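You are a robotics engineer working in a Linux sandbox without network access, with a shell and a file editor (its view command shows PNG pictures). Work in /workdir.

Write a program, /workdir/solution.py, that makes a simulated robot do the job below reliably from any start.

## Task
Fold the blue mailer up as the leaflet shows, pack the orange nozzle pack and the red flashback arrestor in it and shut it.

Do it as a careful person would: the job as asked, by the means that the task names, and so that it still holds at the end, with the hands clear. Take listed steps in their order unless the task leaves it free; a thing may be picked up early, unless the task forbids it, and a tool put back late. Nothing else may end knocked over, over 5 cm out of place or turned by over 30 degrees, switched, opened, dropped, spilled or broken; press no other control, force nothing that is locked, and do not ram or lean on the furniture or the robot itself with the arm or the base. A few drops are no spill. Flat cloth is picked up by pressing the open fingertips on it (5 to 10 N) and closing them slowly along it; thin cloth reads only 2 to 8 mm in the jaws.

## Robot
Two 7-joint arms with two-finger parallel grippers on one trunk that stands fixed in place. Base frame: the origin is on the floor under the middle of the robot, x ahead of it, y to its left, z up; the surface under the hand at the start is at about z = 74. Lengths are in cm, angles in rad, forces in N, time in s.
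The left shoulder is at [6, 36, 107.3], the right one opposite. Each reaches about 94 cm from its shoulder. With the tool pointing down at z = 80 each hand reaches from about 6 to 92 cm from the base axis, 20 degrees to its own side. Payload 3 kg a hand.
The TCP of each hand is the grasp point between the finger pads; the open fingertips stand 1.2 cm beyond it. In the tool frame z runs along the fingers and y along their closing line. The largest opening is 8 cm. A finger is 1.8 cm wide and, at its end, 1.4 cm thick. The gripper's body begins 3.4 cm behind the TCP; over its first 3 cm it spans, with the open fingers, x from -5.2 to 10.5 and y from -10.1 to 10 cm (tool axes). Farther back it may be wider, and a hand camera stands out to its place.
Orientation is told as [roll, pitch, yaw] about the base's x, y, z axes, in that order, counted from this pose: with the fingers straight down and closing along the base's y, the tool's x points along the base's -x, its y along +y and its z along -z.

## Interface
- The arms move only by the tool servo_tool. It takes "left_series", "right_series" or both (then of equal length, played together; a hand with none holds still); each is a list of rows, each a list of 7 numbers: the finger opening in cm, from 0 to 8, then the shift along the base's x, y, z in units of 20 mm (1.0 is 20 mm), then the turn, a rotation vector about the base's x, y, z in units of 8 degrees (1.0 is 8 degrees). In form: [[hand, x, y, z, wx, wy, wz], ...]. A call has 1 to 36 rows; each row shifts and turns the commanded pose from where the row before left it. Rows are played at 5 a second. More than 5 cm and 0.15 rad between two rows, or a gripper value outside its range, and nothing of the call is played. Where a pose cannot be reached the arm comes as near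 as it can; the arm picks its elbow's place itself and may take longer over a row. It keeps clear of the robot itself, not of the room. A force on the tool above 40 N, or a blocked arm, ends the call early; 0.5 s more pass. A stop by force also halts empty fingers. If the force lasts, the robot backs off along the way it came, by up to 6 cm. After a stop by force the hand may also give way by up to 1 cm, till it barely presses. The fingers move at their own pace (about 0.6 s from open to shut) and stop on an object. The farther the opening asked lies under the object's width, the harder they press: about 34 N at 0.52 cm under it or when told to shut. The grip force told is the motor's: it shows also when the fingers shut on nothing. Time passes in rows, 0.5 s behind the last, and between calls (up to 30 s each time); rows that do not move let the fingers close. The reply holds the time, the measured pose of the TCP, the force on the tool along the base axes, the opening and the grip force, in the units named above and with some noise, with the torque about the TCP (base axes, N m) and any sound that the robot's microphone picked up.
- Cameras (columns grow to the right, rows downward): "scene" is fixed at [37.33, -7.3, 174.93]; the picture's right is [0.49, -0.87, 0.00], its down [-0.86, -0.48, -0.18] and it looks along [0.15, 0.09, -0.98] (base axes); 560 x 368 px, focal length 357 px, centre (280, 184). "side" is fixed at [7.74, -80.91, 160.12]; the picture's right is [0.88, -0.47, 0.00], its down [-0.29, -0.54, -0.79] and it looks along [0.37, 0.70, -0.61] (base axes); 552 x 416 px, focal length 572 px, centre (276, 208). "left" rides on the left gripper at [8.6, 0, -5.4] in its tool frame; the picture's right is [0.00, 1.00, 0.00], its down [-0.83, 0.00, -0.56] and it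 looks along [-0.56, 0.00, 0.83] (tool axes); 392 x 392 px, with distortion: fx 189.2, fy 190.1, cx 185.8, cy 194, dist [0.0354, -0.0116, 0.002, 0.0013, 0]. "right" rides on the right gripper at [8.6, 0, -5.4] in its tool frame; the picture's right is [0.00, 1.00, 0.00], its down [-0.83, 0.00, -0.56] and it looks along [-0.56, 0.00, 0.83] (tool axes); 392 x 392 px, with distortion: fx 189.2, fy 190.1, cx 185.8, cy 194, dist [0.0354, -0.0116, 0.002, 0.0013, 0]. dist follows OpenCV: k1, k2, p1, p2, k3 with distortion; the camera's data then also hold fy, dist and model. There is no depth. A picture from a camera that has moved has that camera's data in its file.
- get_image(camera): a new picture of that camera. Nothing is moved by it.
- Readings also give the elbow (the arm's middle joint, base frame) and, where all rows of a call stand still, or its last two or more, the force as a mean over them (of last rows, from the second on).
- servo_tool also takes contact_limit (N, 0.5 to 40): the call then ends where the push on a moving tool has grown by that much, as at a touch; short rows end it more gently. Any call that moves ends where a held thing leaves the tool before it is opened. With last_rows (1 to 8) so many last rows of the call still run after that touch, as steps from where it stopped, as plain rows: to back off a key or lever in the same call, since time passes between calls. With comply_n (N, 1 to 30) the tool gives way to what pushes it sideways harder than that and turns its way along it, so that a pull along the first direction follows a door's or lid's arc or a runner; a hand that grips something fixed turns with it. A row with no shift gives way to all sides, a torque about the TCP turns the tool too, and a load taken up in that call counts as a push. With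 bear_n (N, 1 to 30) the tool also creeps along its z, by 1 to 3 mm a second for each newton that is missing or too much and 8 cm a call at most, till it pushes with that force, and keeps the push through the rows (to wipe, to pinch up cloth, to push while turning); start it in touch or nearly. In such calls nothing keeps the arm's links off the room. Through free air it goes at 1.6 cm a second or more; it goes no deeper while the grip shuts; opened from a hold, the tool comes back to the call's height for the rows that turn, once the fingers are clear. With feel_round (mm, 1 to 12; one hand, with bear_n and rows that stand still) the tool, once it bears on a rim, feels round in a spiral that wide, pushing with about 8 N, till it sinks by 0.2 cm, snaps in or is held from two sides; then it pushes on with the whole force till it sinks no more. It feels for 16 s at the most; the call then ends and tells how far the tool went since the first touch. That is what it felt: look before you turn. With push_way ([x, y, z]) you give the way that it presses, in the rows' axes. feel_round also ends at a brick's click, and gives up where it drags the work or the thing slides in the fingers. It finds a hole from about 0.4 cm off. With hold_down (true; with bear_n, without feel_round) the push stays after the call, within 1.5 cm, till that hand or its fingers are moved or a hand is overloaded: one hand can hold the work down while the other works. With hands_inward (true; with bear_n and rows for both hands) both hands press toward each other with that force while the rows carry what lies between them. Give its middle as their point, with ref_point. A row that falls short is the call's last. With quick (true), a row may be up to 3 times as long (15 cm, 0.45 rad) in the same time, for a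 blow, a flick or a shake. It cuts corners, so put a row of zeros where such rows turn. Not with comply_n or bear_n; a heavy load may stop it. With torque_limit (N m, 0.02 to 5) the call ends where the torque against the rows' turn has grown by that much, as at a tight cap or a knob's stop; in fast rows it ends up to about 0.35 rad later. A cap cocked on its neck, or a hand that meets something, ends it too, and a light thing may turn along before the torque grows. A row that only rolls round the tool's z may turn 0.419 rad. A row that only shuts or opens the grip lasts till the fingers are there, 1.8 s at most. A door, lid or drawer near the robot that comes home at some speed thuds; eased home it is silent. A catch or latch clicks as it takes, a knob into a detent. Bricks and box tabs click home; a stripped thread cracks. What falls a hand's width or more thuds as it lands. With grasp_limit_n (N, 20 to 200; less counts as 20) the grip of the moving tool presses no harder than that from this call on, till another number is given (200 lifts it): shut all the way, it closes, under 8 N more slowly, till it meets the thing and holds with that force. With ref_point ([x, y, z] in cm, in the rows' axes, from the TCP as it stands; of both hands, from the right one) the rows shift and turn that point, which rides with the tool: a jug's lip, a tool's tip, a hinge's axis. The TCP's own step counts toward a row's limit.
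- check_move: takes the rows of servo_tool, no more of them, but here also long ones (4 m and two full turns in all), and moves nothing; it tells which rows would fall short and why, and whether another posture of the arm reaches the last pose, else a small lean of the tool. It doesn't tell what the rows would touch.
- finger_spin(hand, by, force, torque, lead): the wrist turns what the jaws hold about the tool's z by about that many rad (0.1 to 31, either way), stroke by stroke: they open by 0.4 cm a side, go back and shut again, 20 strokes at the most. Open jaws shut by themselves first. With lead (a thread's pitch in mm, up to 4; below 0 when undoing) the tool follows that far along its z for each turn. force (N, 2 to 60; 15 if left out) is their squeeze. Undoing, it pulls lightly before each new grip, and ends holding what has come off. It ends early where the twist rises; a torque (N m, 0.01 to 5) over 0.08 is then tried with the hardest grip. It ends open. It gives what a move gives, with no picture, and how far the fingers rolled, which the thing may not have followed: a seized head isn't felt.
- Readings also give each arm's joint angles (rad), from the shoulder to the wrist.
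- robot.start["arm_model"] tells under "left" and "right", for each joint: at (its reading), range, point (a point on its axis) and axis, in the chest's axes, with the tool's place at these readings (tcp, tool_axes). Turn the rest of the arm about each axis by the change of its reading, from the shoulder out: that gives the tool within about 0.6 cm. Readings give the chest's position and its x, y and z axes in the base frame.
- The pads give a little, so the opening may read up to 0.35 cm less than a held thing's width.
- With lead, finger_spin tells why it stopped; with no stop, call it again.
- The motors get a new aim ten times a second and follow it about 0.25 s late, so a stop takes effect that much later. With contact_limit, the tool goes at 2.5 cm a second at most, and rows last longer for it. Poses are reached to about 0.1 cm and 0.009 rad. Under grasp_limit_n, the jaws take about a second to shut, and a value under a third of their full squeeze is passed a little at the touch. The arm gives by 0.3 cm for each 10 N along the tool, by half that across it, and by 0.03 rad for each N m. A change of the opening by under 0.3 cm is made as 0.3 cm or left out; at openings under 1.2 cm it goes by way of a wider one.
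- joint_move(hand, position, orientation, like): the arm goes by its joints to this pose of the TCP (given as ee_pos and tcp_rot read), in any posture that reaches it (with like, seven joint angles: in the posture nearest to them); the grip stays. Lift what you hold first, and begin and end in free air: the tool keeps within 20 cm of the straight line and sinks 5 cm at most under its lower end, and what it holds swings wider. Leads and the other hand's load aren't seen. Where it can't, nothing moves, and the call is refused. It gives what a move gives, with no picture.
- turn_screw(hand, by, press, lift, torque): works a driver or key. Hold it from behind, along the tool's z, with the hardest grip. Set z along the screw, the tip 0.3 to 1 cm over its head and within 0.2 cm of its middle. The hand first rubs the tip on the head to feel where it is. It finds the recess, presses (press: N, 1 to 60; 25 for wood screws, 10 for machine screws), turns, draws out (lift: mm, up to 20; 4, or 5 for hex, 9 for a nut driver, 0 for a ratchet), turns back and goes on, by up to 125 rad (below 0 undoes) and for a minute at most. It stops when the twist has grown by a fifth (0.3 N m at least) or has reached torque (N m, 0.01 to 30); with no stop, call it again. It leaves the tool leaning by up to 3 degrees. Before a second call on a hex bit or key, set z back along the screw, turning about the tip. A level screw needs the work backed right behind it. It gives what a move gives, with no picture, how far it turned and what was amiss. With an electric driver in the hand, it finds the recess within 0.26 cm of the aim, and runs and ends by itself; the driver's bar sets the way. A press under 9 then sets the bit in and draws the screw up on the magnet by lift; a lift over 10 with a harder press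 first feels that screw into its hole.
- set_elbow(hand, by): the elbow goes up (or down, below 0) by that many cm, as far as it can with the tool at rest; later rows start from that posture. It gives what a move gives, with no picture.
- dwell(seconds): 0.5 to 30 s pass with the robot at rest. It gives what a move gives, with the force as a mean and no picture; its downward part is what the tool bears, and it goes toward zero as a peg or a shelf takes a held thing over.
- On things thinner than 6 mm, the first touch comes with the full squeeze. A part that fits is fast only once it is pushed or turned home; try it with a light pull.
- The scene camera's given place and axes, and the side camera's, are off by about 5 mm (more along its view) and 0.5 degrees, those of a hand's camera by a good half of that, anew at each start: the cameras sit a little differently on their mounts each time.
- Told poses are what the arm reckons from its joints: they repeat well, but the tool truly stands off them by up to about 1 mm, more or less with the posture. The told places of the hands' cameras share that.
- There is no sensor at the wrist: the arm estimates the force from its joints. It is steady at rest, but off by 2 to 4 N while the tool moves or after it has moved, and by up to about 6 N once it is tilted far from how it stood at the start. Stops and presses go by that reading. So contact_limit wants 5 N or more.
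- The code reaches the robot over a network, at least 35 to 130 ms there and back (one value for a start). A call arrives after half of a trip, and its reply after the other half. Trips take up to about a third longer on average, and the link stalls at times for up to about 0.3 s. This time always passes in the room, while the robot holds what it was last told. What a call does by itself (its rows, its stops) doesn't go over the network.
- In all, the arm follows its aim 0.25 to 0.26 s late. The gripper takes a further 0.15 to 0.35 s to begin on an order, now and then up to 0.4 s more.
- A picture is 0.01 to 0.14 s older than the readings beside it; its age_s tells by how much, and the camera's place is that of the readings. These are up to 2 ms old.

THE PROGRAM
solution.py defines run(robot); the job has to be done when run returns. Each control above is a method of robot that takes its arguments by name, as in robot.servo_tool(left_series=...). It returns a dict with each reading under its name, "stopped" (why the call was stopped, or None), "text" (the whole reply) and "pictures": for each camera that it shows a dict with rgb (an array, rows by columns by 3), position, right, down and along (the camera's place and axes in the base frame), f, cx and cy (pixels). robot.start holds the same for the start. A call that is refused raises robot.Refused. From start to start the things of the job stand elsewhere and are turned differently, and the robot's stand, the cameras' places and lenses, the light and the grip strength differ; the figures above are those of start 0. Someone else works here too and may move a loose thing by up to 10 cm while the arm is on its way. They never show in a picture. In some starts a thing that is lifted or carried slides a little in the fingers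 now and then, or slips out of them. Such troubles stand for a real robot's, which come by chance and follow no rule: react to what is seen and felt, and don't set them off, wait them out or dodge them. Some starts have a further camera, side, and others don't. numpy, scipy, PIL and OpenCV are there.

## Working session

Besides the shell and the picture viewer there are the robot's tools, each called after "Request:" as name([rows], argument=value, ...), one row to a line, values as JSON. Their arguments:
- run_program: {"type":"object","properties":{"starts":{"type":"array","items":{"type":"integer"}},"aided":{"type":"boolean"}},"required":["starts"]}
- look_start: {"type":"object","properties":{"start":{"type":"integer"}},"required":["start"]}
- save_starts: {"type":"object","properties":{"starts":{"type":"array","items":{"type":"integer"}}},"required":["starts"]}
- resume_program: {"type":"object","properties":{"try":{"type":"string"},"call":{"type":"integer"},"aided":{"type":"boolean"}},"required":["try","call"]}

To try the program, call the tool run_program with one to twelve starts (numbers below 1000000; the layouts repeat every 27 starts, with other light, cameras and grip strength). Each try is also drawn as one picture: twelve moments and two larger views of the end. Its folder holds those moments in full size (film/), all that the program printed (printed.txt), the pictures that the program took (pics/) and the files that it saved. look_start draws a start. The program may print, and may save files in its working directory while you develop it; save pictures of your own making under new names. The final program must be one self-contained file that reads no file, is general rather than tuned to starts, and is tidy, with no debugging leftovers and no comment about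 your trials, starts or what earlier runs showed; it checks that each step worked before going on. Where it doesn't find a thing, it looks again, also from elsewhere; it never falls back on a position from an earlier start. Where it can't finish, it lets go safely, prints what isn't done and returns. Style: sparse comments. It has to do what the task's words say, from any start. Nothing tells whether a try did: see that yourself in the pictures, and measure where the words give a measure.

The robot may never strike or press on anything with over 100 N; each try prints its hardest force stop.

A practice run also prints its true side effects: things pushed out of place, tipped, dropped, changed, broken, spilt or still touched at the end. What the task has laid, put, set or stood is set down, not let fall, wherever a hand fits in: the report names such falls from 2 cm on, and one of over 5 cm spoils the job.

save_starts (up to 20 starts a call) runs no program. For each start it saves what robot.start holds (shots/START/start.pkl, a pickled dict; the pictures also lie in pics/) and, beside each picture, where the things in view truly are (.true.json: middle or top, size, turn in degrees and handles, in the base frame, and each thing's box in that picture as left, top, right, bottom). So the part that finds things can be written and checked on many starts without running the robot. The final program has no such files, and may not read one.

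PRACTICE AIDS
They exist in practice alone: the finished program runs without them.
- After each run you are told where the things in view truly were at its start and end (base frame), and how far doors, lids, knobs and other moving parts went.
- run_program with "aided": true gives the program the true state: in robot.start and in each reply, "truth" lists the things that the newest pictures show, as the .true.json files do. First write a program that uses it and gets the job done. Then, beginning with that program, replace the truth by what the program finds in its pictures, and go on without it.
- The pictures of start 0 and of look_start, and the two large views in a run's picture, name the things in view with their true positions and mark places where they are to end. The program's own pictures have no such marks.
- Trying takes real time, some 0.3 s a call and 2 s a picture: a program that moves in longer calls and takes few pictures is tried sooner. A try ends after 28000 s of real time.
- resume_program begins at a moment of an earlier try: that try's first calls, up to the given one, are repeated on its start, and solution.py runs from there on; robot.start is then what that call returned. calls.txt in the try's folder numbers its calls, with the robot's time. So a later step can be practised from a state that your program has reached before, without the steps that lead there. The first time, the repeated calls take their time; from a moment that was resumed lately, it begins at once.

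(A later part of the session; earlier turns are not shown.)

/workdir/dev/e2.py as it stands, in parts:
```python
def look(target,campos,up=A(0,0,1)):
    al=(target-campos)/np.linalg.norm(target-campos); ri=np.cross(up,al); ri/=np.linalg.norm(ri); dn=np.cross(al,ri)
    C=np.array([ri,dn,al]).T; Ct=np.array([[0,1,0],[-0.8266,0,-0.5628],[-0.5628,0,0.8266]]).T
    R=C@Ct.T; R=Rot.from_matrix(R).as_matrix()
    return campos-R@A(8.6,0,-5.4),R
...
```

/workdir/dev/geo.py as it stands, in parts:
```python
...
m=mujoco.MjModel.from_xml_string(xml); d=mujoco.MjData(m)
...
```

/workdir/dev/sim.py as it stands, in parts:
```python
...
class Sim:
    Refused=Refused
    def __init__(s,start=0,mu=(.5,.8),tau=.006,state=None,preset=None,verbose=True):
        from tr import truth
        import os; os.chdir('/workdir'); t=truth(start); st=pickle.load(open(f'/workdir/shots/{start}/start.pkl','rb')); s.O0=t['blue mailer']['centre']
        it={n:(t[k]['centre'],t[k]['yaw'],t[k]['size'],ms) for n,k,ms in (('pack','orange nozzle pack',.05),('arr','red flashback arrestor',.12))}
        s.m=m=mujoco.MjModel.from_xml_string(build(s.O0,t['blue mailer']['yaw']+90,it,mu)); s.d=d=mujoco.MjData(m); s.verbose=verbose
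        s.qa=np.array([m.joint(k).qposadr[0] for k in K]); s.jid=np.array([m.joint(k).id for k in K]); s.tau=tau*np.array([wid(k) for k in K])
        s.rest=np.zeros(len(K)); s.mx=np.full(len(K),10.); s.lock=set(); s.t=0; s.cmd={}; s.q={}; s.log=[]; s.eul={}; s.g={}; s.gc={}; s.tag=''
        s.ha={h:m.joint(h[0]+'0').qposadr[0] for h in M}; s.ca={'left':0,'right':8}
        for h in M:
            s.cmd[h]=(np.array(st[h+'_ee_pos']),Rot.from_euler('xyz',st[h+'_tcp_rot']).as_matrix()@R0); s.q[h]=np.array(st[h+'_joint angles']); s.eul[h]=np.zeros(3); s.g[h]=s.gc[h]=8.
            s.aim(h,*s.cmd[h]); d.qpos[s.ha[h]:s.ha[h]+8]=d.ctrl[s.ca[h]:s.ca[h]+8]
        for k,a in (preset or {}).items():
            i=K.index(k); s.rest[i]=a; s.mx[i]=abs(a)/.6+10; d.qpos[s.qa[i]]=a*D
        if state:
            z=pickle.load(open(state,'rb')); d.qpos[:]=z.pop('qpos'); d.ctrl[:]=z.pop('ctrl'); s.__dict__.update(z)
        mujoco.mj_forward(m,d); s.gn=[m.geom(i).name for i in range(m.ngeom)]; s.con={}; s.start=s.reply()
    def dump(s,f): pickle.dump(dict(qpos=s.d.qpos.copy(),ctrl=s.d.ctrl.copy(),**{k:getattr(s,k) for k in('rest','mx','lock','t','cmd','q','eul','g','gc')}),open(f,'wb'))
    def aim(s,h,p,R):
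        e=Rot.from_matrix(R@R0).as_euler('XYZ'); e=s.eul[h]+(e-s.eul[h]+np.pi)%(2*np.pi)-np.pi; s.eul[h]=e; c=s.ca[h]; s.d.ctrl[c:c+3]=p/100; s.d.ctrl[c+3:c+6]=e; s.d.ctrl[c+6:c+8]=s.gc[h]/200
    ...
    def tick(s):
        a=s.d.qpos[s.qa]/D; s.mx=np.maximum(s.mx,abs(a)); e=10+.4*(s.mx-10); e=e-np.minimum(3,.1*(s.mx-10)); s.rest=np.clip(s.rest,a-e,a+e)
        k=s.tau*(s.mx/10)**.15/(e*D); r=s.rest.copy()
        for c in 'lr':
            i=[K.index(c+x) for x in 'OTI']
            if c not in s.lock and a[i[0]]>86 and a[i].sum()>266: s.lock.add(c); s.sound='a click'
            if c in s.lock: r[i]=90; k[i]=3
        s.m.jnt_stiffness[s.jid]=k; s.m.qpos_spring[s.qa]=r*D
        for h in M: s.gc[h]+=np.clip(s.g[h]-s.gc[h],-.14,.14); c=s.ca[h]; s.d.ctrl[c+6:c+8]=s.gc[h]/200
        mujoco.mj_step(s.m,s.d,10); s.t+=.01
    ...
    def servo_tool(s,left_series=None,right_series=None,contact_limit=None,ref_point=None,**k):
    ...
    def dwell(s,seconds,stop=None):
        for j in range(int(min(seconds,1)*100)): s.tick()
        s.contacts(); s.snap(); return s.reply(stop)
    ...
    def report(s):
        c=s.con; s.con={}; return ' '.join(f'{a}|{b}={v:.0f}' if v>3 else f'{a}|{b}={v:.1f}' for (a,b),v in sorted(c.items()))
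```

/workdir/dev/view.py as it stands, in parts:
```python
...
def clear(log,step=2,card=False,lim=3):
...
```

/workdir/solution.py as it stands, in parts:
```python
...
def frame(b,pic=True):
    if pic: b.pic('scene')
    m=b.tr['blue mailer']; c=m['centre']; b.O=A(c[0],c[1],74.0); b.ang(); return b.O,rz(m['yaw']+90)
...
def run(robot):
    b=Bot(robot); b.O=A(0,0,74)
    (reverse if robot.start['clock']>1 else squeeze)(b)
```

```bash
cd /workdir; sed -i 's/(s.mx\/10)\*\*.15/(s.mx\/10)**.07/; s/tau=.006/tau=.0075/' dev/sim.py
cat > dev/rig.py <<'E'
import numpy as np
import cv2
from scipy.spatial.transform import Rotation

DEG = np.pi / 180
TABLE = 74.0
LEFT, RIGHT = 1, -1
SIDES = (LEFT, RIGHT)
HAND = {LEFT: 'left', RIGHT: 'right'}
DOWN = np.diag([-1.0, 1.0, -1.0])


class Trouble(Exception):
    pass


def vec(*a):
    return np.array(a, float)


def turn(axis, deg):
    return Rotation.from_rotvec(np.eye(3)['xyz'.index(axis)] * deg * DEG).as_matrix()


def cos(deg):
    return np.cos(deg * DEG)


def sin(deg):
    return np.sin(deg * DEG)


def steps(a, b, size):
    return np.linspace(a, b, int(np.ceil(abs(b - a) / size - 1e-6)) + 1)


def upright(s=0, out=0.0, back=0.0):
    """Jaws along y, camera toward the robot; leaning out to side s and back to the robot."""
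    return turn('x', -s * out) @ turn('y', -back) @ DOWN


def sideways(s, out):
    """Jaws along x, camera on top; leaning out to side s."""
    return turn('x', -s * out) @ turn('z', 90 * s) @ DOWN


def tip(R, opening, way):
    """Offset from the TCP of the fingertip corner (or edge) that leads along `way`."""
    pts = np.array([[x, y, 1.22] for x in (-0.9, 0.9) for y in (-opening / 2 - 1.43, opening / 2 + 1.43)]) @ R.T
    lead = pts @ way
    return pts[lead > lead.max() - 0.01].mean(0)


class Rig:
    """Moves the hands through (position, rotation, opening) waypoints given in the mailer's frame."""

    def __init__(self, robot):
        self.robot = robot
        self.reading = robot.start
        self.origin, self.axes = vec(50, 0, TABLE), np.eye(3)
        self.aim = {s: self.measured(s) for s in SIDES}
        self.opening = {s: float(np.clip(self.width(s), 0, 8)) for s in SIDES}

    def measured(self, s):
        r, h = self.reading, HAND[s]
        return vec(*r[h + '_ee_pos']), Rotation.from_euler('xyz', r[h + '_tcp_rot']).as_matrix() @ DOWN

    def local(self, pose):
        return self.axes.T @ (pose[0] - self.origin), self.axes.T @ pose[1]

    def pose(self, s):
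        return self.local(self.measured(s))

    def target(self, s):
        return self.local(self.aim[s])

    def width(self, s):
        return self.reading[HAND[s] + '_grip_width']

    def wait(self, seconds):
        self.reading = self.robot.dwell(seconds=seconds)

    def move(self, paths, step=2.5, swing=7.0, rest=0, **options):
        """Plays the hands' paths together; `step` (cm) and `swing` (degrees) limit each row."""
        paths = {s: p if isinstance(p, list) else [p] for s, p in paths.items()}
        now = {s: (*self.aim[s], self.opening[s]) for s in paths}
        rows, reached = {s: [] for s in paths}, {s: [] for s in paths}
        for i in range(max(map(len, paths.values()))):
            legs = {}
            for s, path in paths.items():
                p, R, g = (*path[min(i, len(path) - 1)], None, None)[:3]
                p = now[s][0] if p is None else self.origin + self.axes @ p
                R = now[s][1] if R is None else self.axes @ R
                legs[s] = (p - now[s][0], Rotation.from_matrix(R @ now[s][1].T).as_rotvec(), now[s][2] if g is None else g)
            n = max(max(np.linalg.norm(d) / step, np.linalg.norm(w) / DEG / swing) for d, w, _ in legs.values())
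            n = max(1, int(np.ceil(n - 1e-6)))
            for s, (d, w, g) in legs.items():
                for _ in range(n):
                    now[s] = (now[s][0] + d / n, Rotation.from_rotvec(w / n).as_matrix() @ now[s][1], float(g))
                    rows[s].append([float(x) for x in (g, *(d / n / 2), *(w / n / DEG / 8))])
                    reached[s].append(now[s])
        for s in paths:
            rows[s] += [[now[s][2]] + [0.0] * 6] * rest
            reached[s] += [now[s]] * rest
        total = len(rows[s])
        for a in range(0, total, 36):
            self.reading = self.robot.servo_tool(**{HAND[s] + '_series': rows[s][a:a + 36] for s in paths}, **options)
            for s in paths:
                *self.aim[s], self.opening[s] = reached[s][min(a + 36, total) - 1]
            if self.reading['stopped']:
                self.aim = {s: self.measured(s) for s in SIDES}
                raise Trouble(self.reading['stopped'])
E
cat > dev/dbg.py <<'E'

import pickle
np.set_printoptions(precision=2, suppress=True, linewidth=200)
SH={'blue mailer front wall':'F','blue mailer back wall':'B','blue mailer lid':'Lid','blue mailer tuck flap':'T'}
for s_,c_ in (('left','l'),('right','r')):
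    SH.update({f'blue mailer {s_} front ear':c_+'Fe',f'blue mailer {s_} back ear':c_+'Be',f'blue mailer {s_} outer wall':c_+'O',f'blue mailer {s_} wall top':c_+'T',f'blue mailer {s_} inner wall':c_+'I',f'blue mailer {s_} lid wing':c_+'W'})
class Spy:
    def __init__(s,robot,split=0):
        s.r=robot; s.start=robot.start; s.Refused=robot.Refused; s.mock=hasattr(robot,'report'); s.log=[]; s.tag=''; s.tr={}; s.n=0; s.split=split; s.last=robot.start; s.O0=None; s.done=0; s.see(robot.start)
    def see(s,r):
        s.cur={t['name']:t for t in r.get('truth',[])}; s.tr.update(s.cur)
        if 'left_ee_pos' not in r: return r
        s.last=r; m=s.tr.get('blue mailer')
        ex=[l for l in r.get('text','').split('\n') if l and not l.startswith(('left_','right_','clock','chest','left joints','right joints','stops so far'))]
        if ex and s.n: print('  NOTE',str(ex)[:200])
        if m and not s.mock:
            s.O0=s.O0 or m['centre']
            s.log.append(dict(tag='',t=r['clock'],q={h:np.array(r[h+'_joint angles']) for h in('left','right')},pose={h:(np.array(r[h+'_ee_pos']),Rotation.from_euler('xyz',r[h+'_tcp_rot']).as_matrix()@DOWN) for h in('left','right')},g={h:r[h+'_grip_width'] for h in('left','right')},floor=(turn('z',m['yaw']+90),np.array(m['centre'])),ang=s.ang(),O0=s.O0,truth=s.cur))
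        return r
    def ang(s): return {SH[k]:s.tr[k]['now'] for k in SH if k in s.tr}
    def __getattr__(s,name):
        def f(**k):
            s.n+=1; return s.see(getattr(s.r,name)(**k))
        return f
    def mark(s,rig,tag):
        log=s.r.log if s.mock else s.log
        for e in log[s.done:]: e['tag']=tag
        s.done=len(log); m=s.tr.get('blue mailer'); o=f"[{s.n}] {tag} t={s.last['clock']:.0f}"
        for x in SIDES:
            e=rig.pose(x)[0]-rig.target(x)[0]
            if np.abs(e).max()>.15: o+=f" {HAND[x][0]}e{e}"
        o+=' '+' '.join(f"{k}={a:.0f}"+('' if any(SH.get(n)==k for n in s.cur) else '?') for k,a in s.ang().items() if abs(a)>1.5)
        if m: o+=' @%.1f,%.1f,%.1f y%.0f'%(*(np.array(m['centre'])-[0,0,74.15]),m['yaw']+90)+(f" t{m['tilt']}" if m['tilt'] else '')
        print(o+(' || '+s.r.report() if s.mock else ''))
def truth_look(job,*a,**k):
    spy=job.rig.robot; m=spy.tr['blue mailer']; job.rig.origin=vec(*m['centre'][:2],TABLE); job.rig.axes=turn('z',m['yaw']+90); job.ang.update(spy.ang())
def debug(robot,stages):
    spy=Spy(robot); Job.mark=lambda j,t:spy.mark(j.rig,t); Job.look=truth_look
    job=Job(spy); job.look()
    try:
        for st in stages:
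            eval('job.'+st) if '(' in st else getattr(job,st)()
            print('== done',st,'calls',spy.n)
            if spy.mock: robot.dump(f'/workdir/viz/{st.split("(")[0]}.state')
    except Trouble as e:
        job.mark('TROUBLE'); print('TROUBLE',str(e)[:150])
    finally:
        pickle.dump(robot.log if spy.mock else spy.log,open('/workdir/viz/mock.pkl' if spy.mock else 'log.pkl','wb'))
E
cat > dev/job.py <<'E'


WALL, HALF_X, HALF_Y, PIVOT = 6.3, 6.15, 9.8, 0.15


class Job:
    def __init__(self, robot):
        self.rig = Rig(robot)
        self.ang = {}

    def park(self, *sides):
        self.rig.move({s: (vec(-10, 27 * s, 27), upright(), 8) for s in sides or SIDES}, step=4)

    def press(self, s, x, y, R, depth=0.75):
        """Holds the card down with both open fingertips."""
        p = vec(x, y, 0.3) - tip(R, 8, vec(0, 0, -1))
        self.rig.move({s: [(p + vec(0, 0, 12), R, 8), (p + vec(0, 0, 0.5),)]}, step=4)
        self.rig.move({s: (p - vec(0, 0, depth),)}, step=0.4, rest=1)

    def lift_off(self, s, by=12):
        p = self.rig.target(s)[0]
        self.rig.move({s: [(p + vec(0, 0, 1.5),), (p + vec(0, 0, by),)]}, step=3)

    def raise_back_wall(self):
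        rig = self.rig
        R = turn('z', 25) @ sideways(LEFT, 35)
        corner = tip(R, 0, vec(-0.95, -0.3, -1))
        def at(a, push, lift=0.0):
            r = 16.65 - push
            return vec(HALF_X + r * cos(a), 11.45, 0.02 + lift + r * sin(a) + PIVOT * sin(a)) - corner, R, 0
        rig.move({LEFT: [(at(0, -1, 14)[0] + vec(-4, 6, 0), R, 0), at(0, -1, 3), at(0, -0.7, 0.3)]}, step=4)
        rig.move({LEFT: [at(0, -0.7), at(0, 0.45)]}, step=0.3, rest=1)
        self.mark('B push')
        rig.move({LEFT: [at(a, 0.45) for a in steps(2, 30, 4)]}, step=1.0)
        self.mark('B 30')
        rig.move({LEFT: [at(a, 0.45) for a in steps(35, 80, 5)]}, step=1.5)
        self.mark('B 80')
        rig.move({LEFT: [at(a, 0.45) for a in steps(75, 55, 5)] + [at(50, -1.5), (at(50, -3)[0] + vec(0, 6, 2),)]}, step=1.5)
        self.mark('B rest')

    def wing_pose(self, s, wall, lid):
        """Hand on the lid's wing, for these angles of the back wall and of the lid to the table."""
        hinge = vec(HALF_X + WALL * cos(wall), 12.6 * s, PIVOT + WALL * sin(wall))
        return hinge + 7.3 * vec(cos(lid), 0, sin(lid)), turn('y', 90 - lid) @ sideways(s, 55)

    def crease_back_wall(self, goal=152):
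        rig = self.rig
        self.look()
        b0, l0 = self.ang['B'], self.ang['B'] + self.ang['Lid']
        p, R = self.wing_pose(LEFT, b0, l0)
        rig.move({LEFT: [(p - 6 * R[:, 2], R, 3), (p,)]}, rest=1)
        rig.move({LEFT: (None, None, 0)}, rest=3)
        self.mark('B grip')
        lid = lambda b: min(b + l0 - b0, 100)
        rig.move({LEFT: [self.wing_pose(LEFT, b, lid(b)) for b in steps(b0, 135, 6)]}, step=1.2)
        self.mark('B 135')
        for b in steps(140, goal, 4):
            rig.move({LEFT: self.wing_pose(LEFT, b, 100)}, step=0.3, rest=1)
            self.mark(f'B {b:.0f}')
        rig.wait(8)
        rig.move({LEFT: [self.wing_pose(LEFT, b, np.interp(b, (88, goal), (68, 100))) for b in steps(goal, 88, 6)]}, step=1.2)
        rig.move({LEFT: (None, None, 3)}, rest=3)
        p, R = rig.target(LEFT)
        rig.move({LEFT: (p - 7 * R[:, 2],)})
        self.mark('B free')

    def back_wall(self):
        self.park()
        self.look()
        self.press(RIGHT, -3.5, 0, upright(back=25))
        self.mark('hold')
        self.raise_back_wall()
        self.crease_back_wall()
        self.lift_off(RIGHT)
        self.park()
        self.mark('parked')
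E
cat > dev/m.py <<'E'
"""m.py start stages [state] : run in the mock"""
import sys; sys.path.insert(0,'/workdir/dev')
from sim import Sim
import view
G={}
for f in ('rig','job','dbg'): exec(compile(open(f'/workdir/dev/{f}.py').read(),f,'exec'),G)
def go(start,stages,state=None,clear=True,**k):
    r=Sim(start,state=state and f'/workdir/viz/{state}.state',**k); G['debug'](r,stages.split(';'))
    if clear: view.clear(r.log)
    return r
if __name__=='__main__': go(int(sys.argv[1]),sys.argv[2],*sys.argv[3:4])
E
cat > dev/mk.sh <<'E'
#!/bin/sh
cd /workdir; cat dev/rig.py dev/job.py dev/dbg.py > solution.py
printf "def run(robot):\n    debug(robot,'''%s'''.split(';'))\n" "$1" >> solution.py
E
time python3 dev/m.py 0 back_wall
```

```text
[3] hold t=6 re[ 0.   -0.    0.74]  @47.5,8.0,0.0 y0 || r.tip+|floor=11 r.tip-|floor=11
[5] B push t=12 le[0.38 0.06 0.01] re[-0.02 -0.    0.74]  @47.5,8.0,0.0 y0 || l.tip+|lW=9 r.tip+|floor=11 r.tip-|floor=11
[6] B 30 t=16 re[-0.04 -0.01  0.74] B=16 Lid=20 lW=5 @47.5,8.0,0.0 y0 || l.tip+|lW=9 r.tip+|floor=11 r.tip-|floor=11
[7] B 80 t=18 re[-0.03 -0.01  0.74] B=17 Lid=4 @47.5,8.0,0.0 y0 || l.tip+|lW=2.6 r.tip+|floor=11 r.tip-|floor=11
[8] B rest t=21 re[-0.02 -0.01  0.74] B=20 Lid=6 @47.5,8.0,0.0 y0 || r.tip+|floor=11 r.tip-|floor=11
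[9] TROUBLE t=24 B=20 Lid=6 @47.5,8.0,0.0 y0 || l.body|table=39 r.tip+|floor=11 r.tip-|floor=11
TROUBLE stopped in row 11 (left hand): the force on the tool passed its limit
  clr hold J|r7=0.0
  clr B push J|r7=0.0
  clr B 30 J|r7=0.0
  clr B 80 J|r7=0.0
  clr B rest J|r7=0.0
  clr TROUBLE l.body|table=0.0 J|r7=0.0
real	0m6.824s
user	0m6.690s
sys	0m0.143s
```

```bash
cd /workdir; ls; ls dev; cat dev/rig.py; cat dev/job.py; cat dev/dbg.py; cat dev/m.py; cat dev/mk.sh
```

```text
dev
pics
runs
shots
solution.py
start0
tr.py
viz
cam.py
chk.py
dbg.py
e1.py
e2.py
e3.py
e4.py
e5.py
e6.py
e7.py
e8.py
geo.py
job.py
kin.py
lib.py
m.py
mk.sh
rig.py
sim.py
t.py
v.py
view.py
import numpy as np
import cv2
from scipy.spatial.transform import Rotation

DEG = np.pi / 180
TABLE = 74.0
LEFT, RIGHT = 1, -1
SIDES = (LEFT, RIGHT)
HAND = {LEFT: 'left', RIGHT: 'right'}
DOWN = np.diag([-1.0, 1.0, -1.0])


class Trouble(Exception):
    pass


def vec(*a):
    return np.array(a, float)


def turn(axis, deg):
    return Rotation.from_rotvec(np.eye(3)['xyz'.index(axis)] * deg * DEG).as_matrix()


def cos(deg):
    return np.cos(deg * DEG)


def sin(deg):
    return np.sin(deg * DEG)


def steps(a, b, size):
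    return np.linspace(a, b, int(np.ceil(abs(b - a) / size - 1e-6)) + 1)


def upright(s=0, out=0.0, back=0.0):
    """Jaws along y, camera toward the robot; leaning out to side s and back to the robot."""
    return turn('x', -s * out) @ turn('y', -back) @ DOWN


def sideways(s, out):
    """Jaws along x, camera on top; leaning out to side s."""
    return turn('x', -s * out) @ turn('z', 90 * s) @ DOWN


def tip(R, opening, way):
    """Offset from the TCP of the fingertip corner (or edge) that leads along `way`."""
    pts = np.array([[x, y, 1.22] for x in (-0.9, 0.9) for y in (-opening / 2 - 1.43, opening / 2 + 1.43)]) @ R.T
    lead = pts @ way
    return pts[lead > lead.max() - 0.01].mean(0)


class Rig:
    """Moves the hands through (position, rotation, opening) waypoints given in the mailer's frame."""

    def __init__(self, robot):
        self.robot = robot
        self.reading = robot.start
        self.origin, self.axes = vec(50, 0, TABLE), np.eye(3)
        self.aim = {s: self.measured(s) for s in SIDES}
        self.opening = {s: float(np.clip(self.width(s), 0, 8)) for s in SIDES}

    def measured(self, s):
        r, h = self.reading, HAND[s]
        return vec(*r[h + '_ee_pos']), Rotation.from_euler('xyz', r[h + '_tcp_rot']).as_matrix() @ DOWN

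    def local(self, pose):
        return self.axes.T @ (pose[0] - self.origin), self.axes.T @ pose[1]

    def pose(self, s):
        return self.local(self.measured(s))

    def target(self, s):
        return self.local(self.aim[s])

    def width(self, s):
        return self.reading[HAND[s] + '_grip_width']

    def wait(self, seconds):
        self.reading = self.robot.dwell(seconds=seconds)

    def move(self, paths, step=2.5, swing=7.0, rest=0, **options):
        """Plays the hands' paths together; `step` (cm) and `swing` (degrees) limit each row."""
        paths = {s: p if isinstance(p, list) else [p] for s, p in paths.items()}
        now = {s: (*self.aim[s], self.opening[s]) for s in paths}
        rows, reached = {s: [] for s in paths}, {s: [] for s in paths}
        for i in range(max(map(len, paths.values()))):
            legs = {}
            for s, path in paths.items():
                p, R, g = (*path[min(i, len(path) - 1)], None, None)[:3]
                p = now[s][0] if p is None else self.origin + self.axes @ p
                R = now[s][1] if R is None else self.axes @ R
                legs[s] = (p - now[s][0], Rotation.from_matrix(R @ now[s][1].T).as_rotvec(), now[s][2] if g is None else g)
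            n = max(max(np.linalg.norm(d) / step, np.linalg.norm(w) / DEG / swing) for d, w, _ in legs.values())
            n = max(1, int(np.ceil(n - 1e-6)))
            for s, (d, w, g) in legs.items():
                for _ in range(n):
                    now[s] = (now[s][0] + d / n, Rotation.from_rotvec(w / n).as_matrix() @ now[s][1], float(g))
                    rows[s].append([float(x) for x in (g, *(d / n / 2), *(w / n / DEG / 8))])
                    reached[s].append(now[s])
        for s in paths:
            rows[s] += [[now[s][2]] + [0.0] * 6] * rest
            reached[s] += [now[s]] * rest
        total = len(rows[s])
        for a in range(0, total, 36):
            self.reading = self.robot.servo_tool(**{HAND[s] + '_series': rows[s][a:a + 36] for s in paths}, **options)
            for s in paths:
                *self.aim[s], self.opening[s] = reached[s][min(a + 36, total) - 1]
            if self.reading['stopped']:
                self.aim = {s: self.measured(s) for s in SIDES}
                raise Trouble(self.reading['stopped'])


WALL, HALF_X, HALF_Y, PIVOT = 6.3, 6.15, 9.8, 0.15


class Job:
    def __init__(self, robot):
        self.rig = Rig(robot)
        self.ang = {}

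    def park(self, *sides):
        self.rig.move({s: (vec(-10, 27 * s, 27), upright(), 8) for s in sides or SIDES}, step=4)

    def press(self, s, x, y, R, depth=0.75):
        """Holds the card down with both open fingertips."""
        p = vec(x, y, 0.3) - tip(R, 8, vec(0, 0, -1))
        self.rig.move({s: [(p + vec(0, 0, 12), R, 8), (p + vec(0, 0, 0.5),)]}, step=4)
        self.rig.move({s: (p - vec(0, 0, depth),)}, step=0.4, rest=1)

    def lift_off(self, s, by=12):
        p = self.rig.target(s)[0]
        self.rig.move({s: [(p + vec(0, 0, 1.5),), (p + vec(0, 0, by),)]}, step=3)

    def raise_back_wall(self):
        rig = self.rig
        R = turn('z', 25) @ sideways(LEFT, 35)
        corner = tip(R, 0, vec(-0.95, -0.3, -1))
        def at(a, push, lift=0.0):
            r = 16.65 - push
            return vec(HALF_X + r * cos(a), 11.45, 0.02 + lift + r * sin(a) + PIVOT * sin(a)) - corner, R, 0
        rig.move({LEFT: [(at(0, -1, 14)[0] + vec(-4, 6, 0), R, 0), at(0, -1, 3), at(0, -0.7, 0.3)]}, step=4)
        rig.move({LEFT: [at(0, -0.7), at(0, 0.45)]}, step=0.3, rest=1)
        self.mark('B push')
        rig.move({LEFT: [at(a, 0.45) for a in steps(2, 30, 4)]}, step=1.0)
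        self.mark('B 30')
        rig.move({LEFT: [at(a, 0.45) for a in steps(35, 80, 5)]}, step=1.5)
        self.mark('B 80')
        rig.move({LEFT: [at(a, 0.45) for a in steps(75, 55, 5)] + [at(50, -1.5), (at(50, -3)[0] + vec(0, 6, 2),)]}, step=1.5)
        self.mark('B rest')

    def wing_pose(self, s, wall, lid):
        """Hand on the lid's wing, for these angles of the back wall and of the lid to the table."""
        hinge = vec(HALF_X + WALL * cos(wall), 12.6 * s, PIVOT + WALL * sin(wall))
        return hinge + 7.3 * vec(cos(lid), 0, sin(lid)), turn('y', 90 - lid) @ sideways(s, 55)

    def crease_back_wall(self, goal=152):
        rig = self.rig
        self.look()
        b0, l0 = self.ang['B'], self.ang['B'] + self.ang['Lid']
        p, R = self.wing_pose(LEFT, b0, l0)
        rig.move({LEFT: [(p - 6 * R[:, 2], R, 3), (p,)]}, rest=1)
        rig.move({LEFT: (None, None, 0)}, rest=3)
        self.mark('B grip')
        lid = lambda b: min(b + l0 - b0, 100)
        rig.move({LEFT: [self.wing_pose(LEFT, b, lid(b)) for b in steps(b0, 135, 6)]}, step=1.2)
        self.mark('B 135')
        for b in steps(140, goal, 4):
            rig.move({LEFT: self.wing_pose(LEFT, b, 100)}, step=0.3, rest=1)
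            self.mark(f'B {b:.0f}')
        rig.wait(8)
        rig.move({LEFT: [self.wing_pose(LEFT, b, np.interp(b, (88, goal), (68, 100))) for b in steps(goal, 88, 6)]}, step=1.2)
        rig.move({LEFT: (None, None, 3)}, rest=3)
        p, R = rig.target(LEFT)
        rig.move({LEFT: (p - 7 * R[:, 2],)})
        self.mark('B free')

    def back_wall(self):
        self.park()
        self.look()
        self.press(RIGHT, -3.5, 0, upright(back=25))
        self.mark('hold')
        self.raise_back_wall()
        self.crease_back_wall()
        self.lift_off(RIGHT)
        self.park()
        self.mark('parked')

import pickle
np.set_printoptions(precision=2, suppress=True, linewidth=200)
SH={'blue mailer front wall':'F','blue mailer back wall':'B','blue mailer lid':'Lid','blue mailer tuck flap':'T'}
for s_,c_ in (('left','l'),('right','r')):
    SH.update({f'blue mailer {s_} front ear':c_+'Fe',f'blue mailer {s_} back ear':c_+'Be',f'blue mailer {s_} outer wall':c_+'O',f'blue mailer {s_} wall top':c_+'T',f'blue mailer {s_} inner wall':c_+'I',f'blue mailer {s_} lid wing':c_+'W'})
class Spy:
    def __init__(s,robot,split=0):
        s.r=robot; s.start=robot.start; s.Refused=robot.Refused; s.mock=hasattr(robot,'report'); s.log=[]; s.tag=''; s.tr={}; s.n=0; s.split=split; s.last=robot.start; s.O0=None; s.done=0; s.see(robot.start)
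    def see(s,r):
        s.cur={t['name']:t for t in r.get('truth',[])}; s.tr.update(s.cur)
        if 'left_ee_pos' not in r: return r
        s.last=r; m=s.tr.get('blue mailer')
        ex=[l for l in r.get('text','').split('\n') if l and not l.startswith(('left_','right_','clock','chest','left joints','right joints','stops so far'))]
        if ex and s.n: print('  NOTE',str(ex)[:200])
        if m and not s.mock:
            s.O0=s.O0 or m['centre']
            s.log.append(dict(tag='',t=r['clock'],q={h:np.array(r[h+'_joint angles']) for h in('left','right')},pose={h:(np.array(r[h+'_ee_pos']),Rotation.from_euler('xyz',r[h+'_tcp_rot']).as_matrix()@DOWN) for h in('left','right')},g={h:r[h+'_grip_width'] for h in('left','right')},floor=(turn('z',m['yaw']+90),np.array(m['centre'])),ang=s.ang(),O0=s.O0,truth=s.cur))
        return r
    def ang(s): return {SH[k]:s.tr[k]['now'] for k in SH if k in s.tr}
    def __getattr__(s,name):
        def f(**k):
            s.n+=1; return s.see(getattr(s.r,name)(**k))
        return f
    def mark(s,rig,tag):
        log=s.r.log if s.mock else s.log
        for e in log[s.done:]: e['tag']=tag
        s.done=len(log); m=s.tr.get('blue mailer'); o=f"[{s.n}] {tag} t={s.last['clock']:.0f}"
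        for x in SIDES:
            e=rig.pose(x)[0]-rig.target(x)[0]
            if np.abs(e).max()>.15: o+=f" {HAND[x][0]}e{e}"
        o+=' '+' '.join(f"{k}={a:.0f}"+('' if any(SH.get(n)==k for n in s.cur) else '?') for k,a in s.ang().items() if abs(a)>1.5)
        if m: o+=' @%.1f,%.1f,%.1f y%.0f'%(*(np.array(m['centre'])-[0,0,74.15]),m['yaw']+90)+(f" t{m['tilt']}" if m['tilt'] else '')
        print(o+(' || '+s.r.report() if s.mock else ''))
def truth_look(job,*a,**k):
    spy=job.rig.robot; m=spy.tr['blue mailer']; job.rig.origin=vec(*m['centre'][:2],TABLE); job.rig.axes=turn('z',m['yaw']+90); job.ang.update(spy.ang())
def debug(robot,stages):
    spy=Spy(robot); Job.mark=lambda j,t:spy.mark(j.rig,t); Job.look=truth_look
    job=Job(spy); job.look()
    try:
        for st in stages:
            eval('job.'+st) if '(' in st else getattr(job,st)()
            print('== done',st,'calls',spy.n)
            if spy.mock: robot.dump(f'/workdir/viz/{st.split("(")[0]}.state')
    except Trouble as e:
        job.mark('TROUBLE'); print('TROUBLE',str(e)[:150])
    finally:
        pickle.dump(robot.log if spy.mock else spy.log,open('/workdir/viz/mock.pkl' if spy.mock else 'log.pkl','wb'))
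"""m.py start stages [state] : run in the mock"""
import sys; sys.path.insert(0,'/workdir/dev')
from sim import Sim
import view
G={}
for f in ('rig','job','dbg'): exec(compile(open(f'/workdir/dev/{f}.py').read(),f,'exec'),G)
def go(start,stages,state=None,clear=True,**k):
    r=Sim(start,state=state and f'/workdir/viz/{state}.state',**k); G['debug'](r,stages.split(';'))
    if clear: view.clear(r.log)
    return r
if __name__=='__main__': go(int(sys.argv[1]),sys.argv[2],*sys.argv[3:4])
#!/bin/sh
cd /workdir; cat dev/rig.py dev/job.py dev/dbg.py > solution.py
printf "def run(robot):\n    debug(robot,'''%s'''.split(';'))\n" "$1" >> solution.py
```

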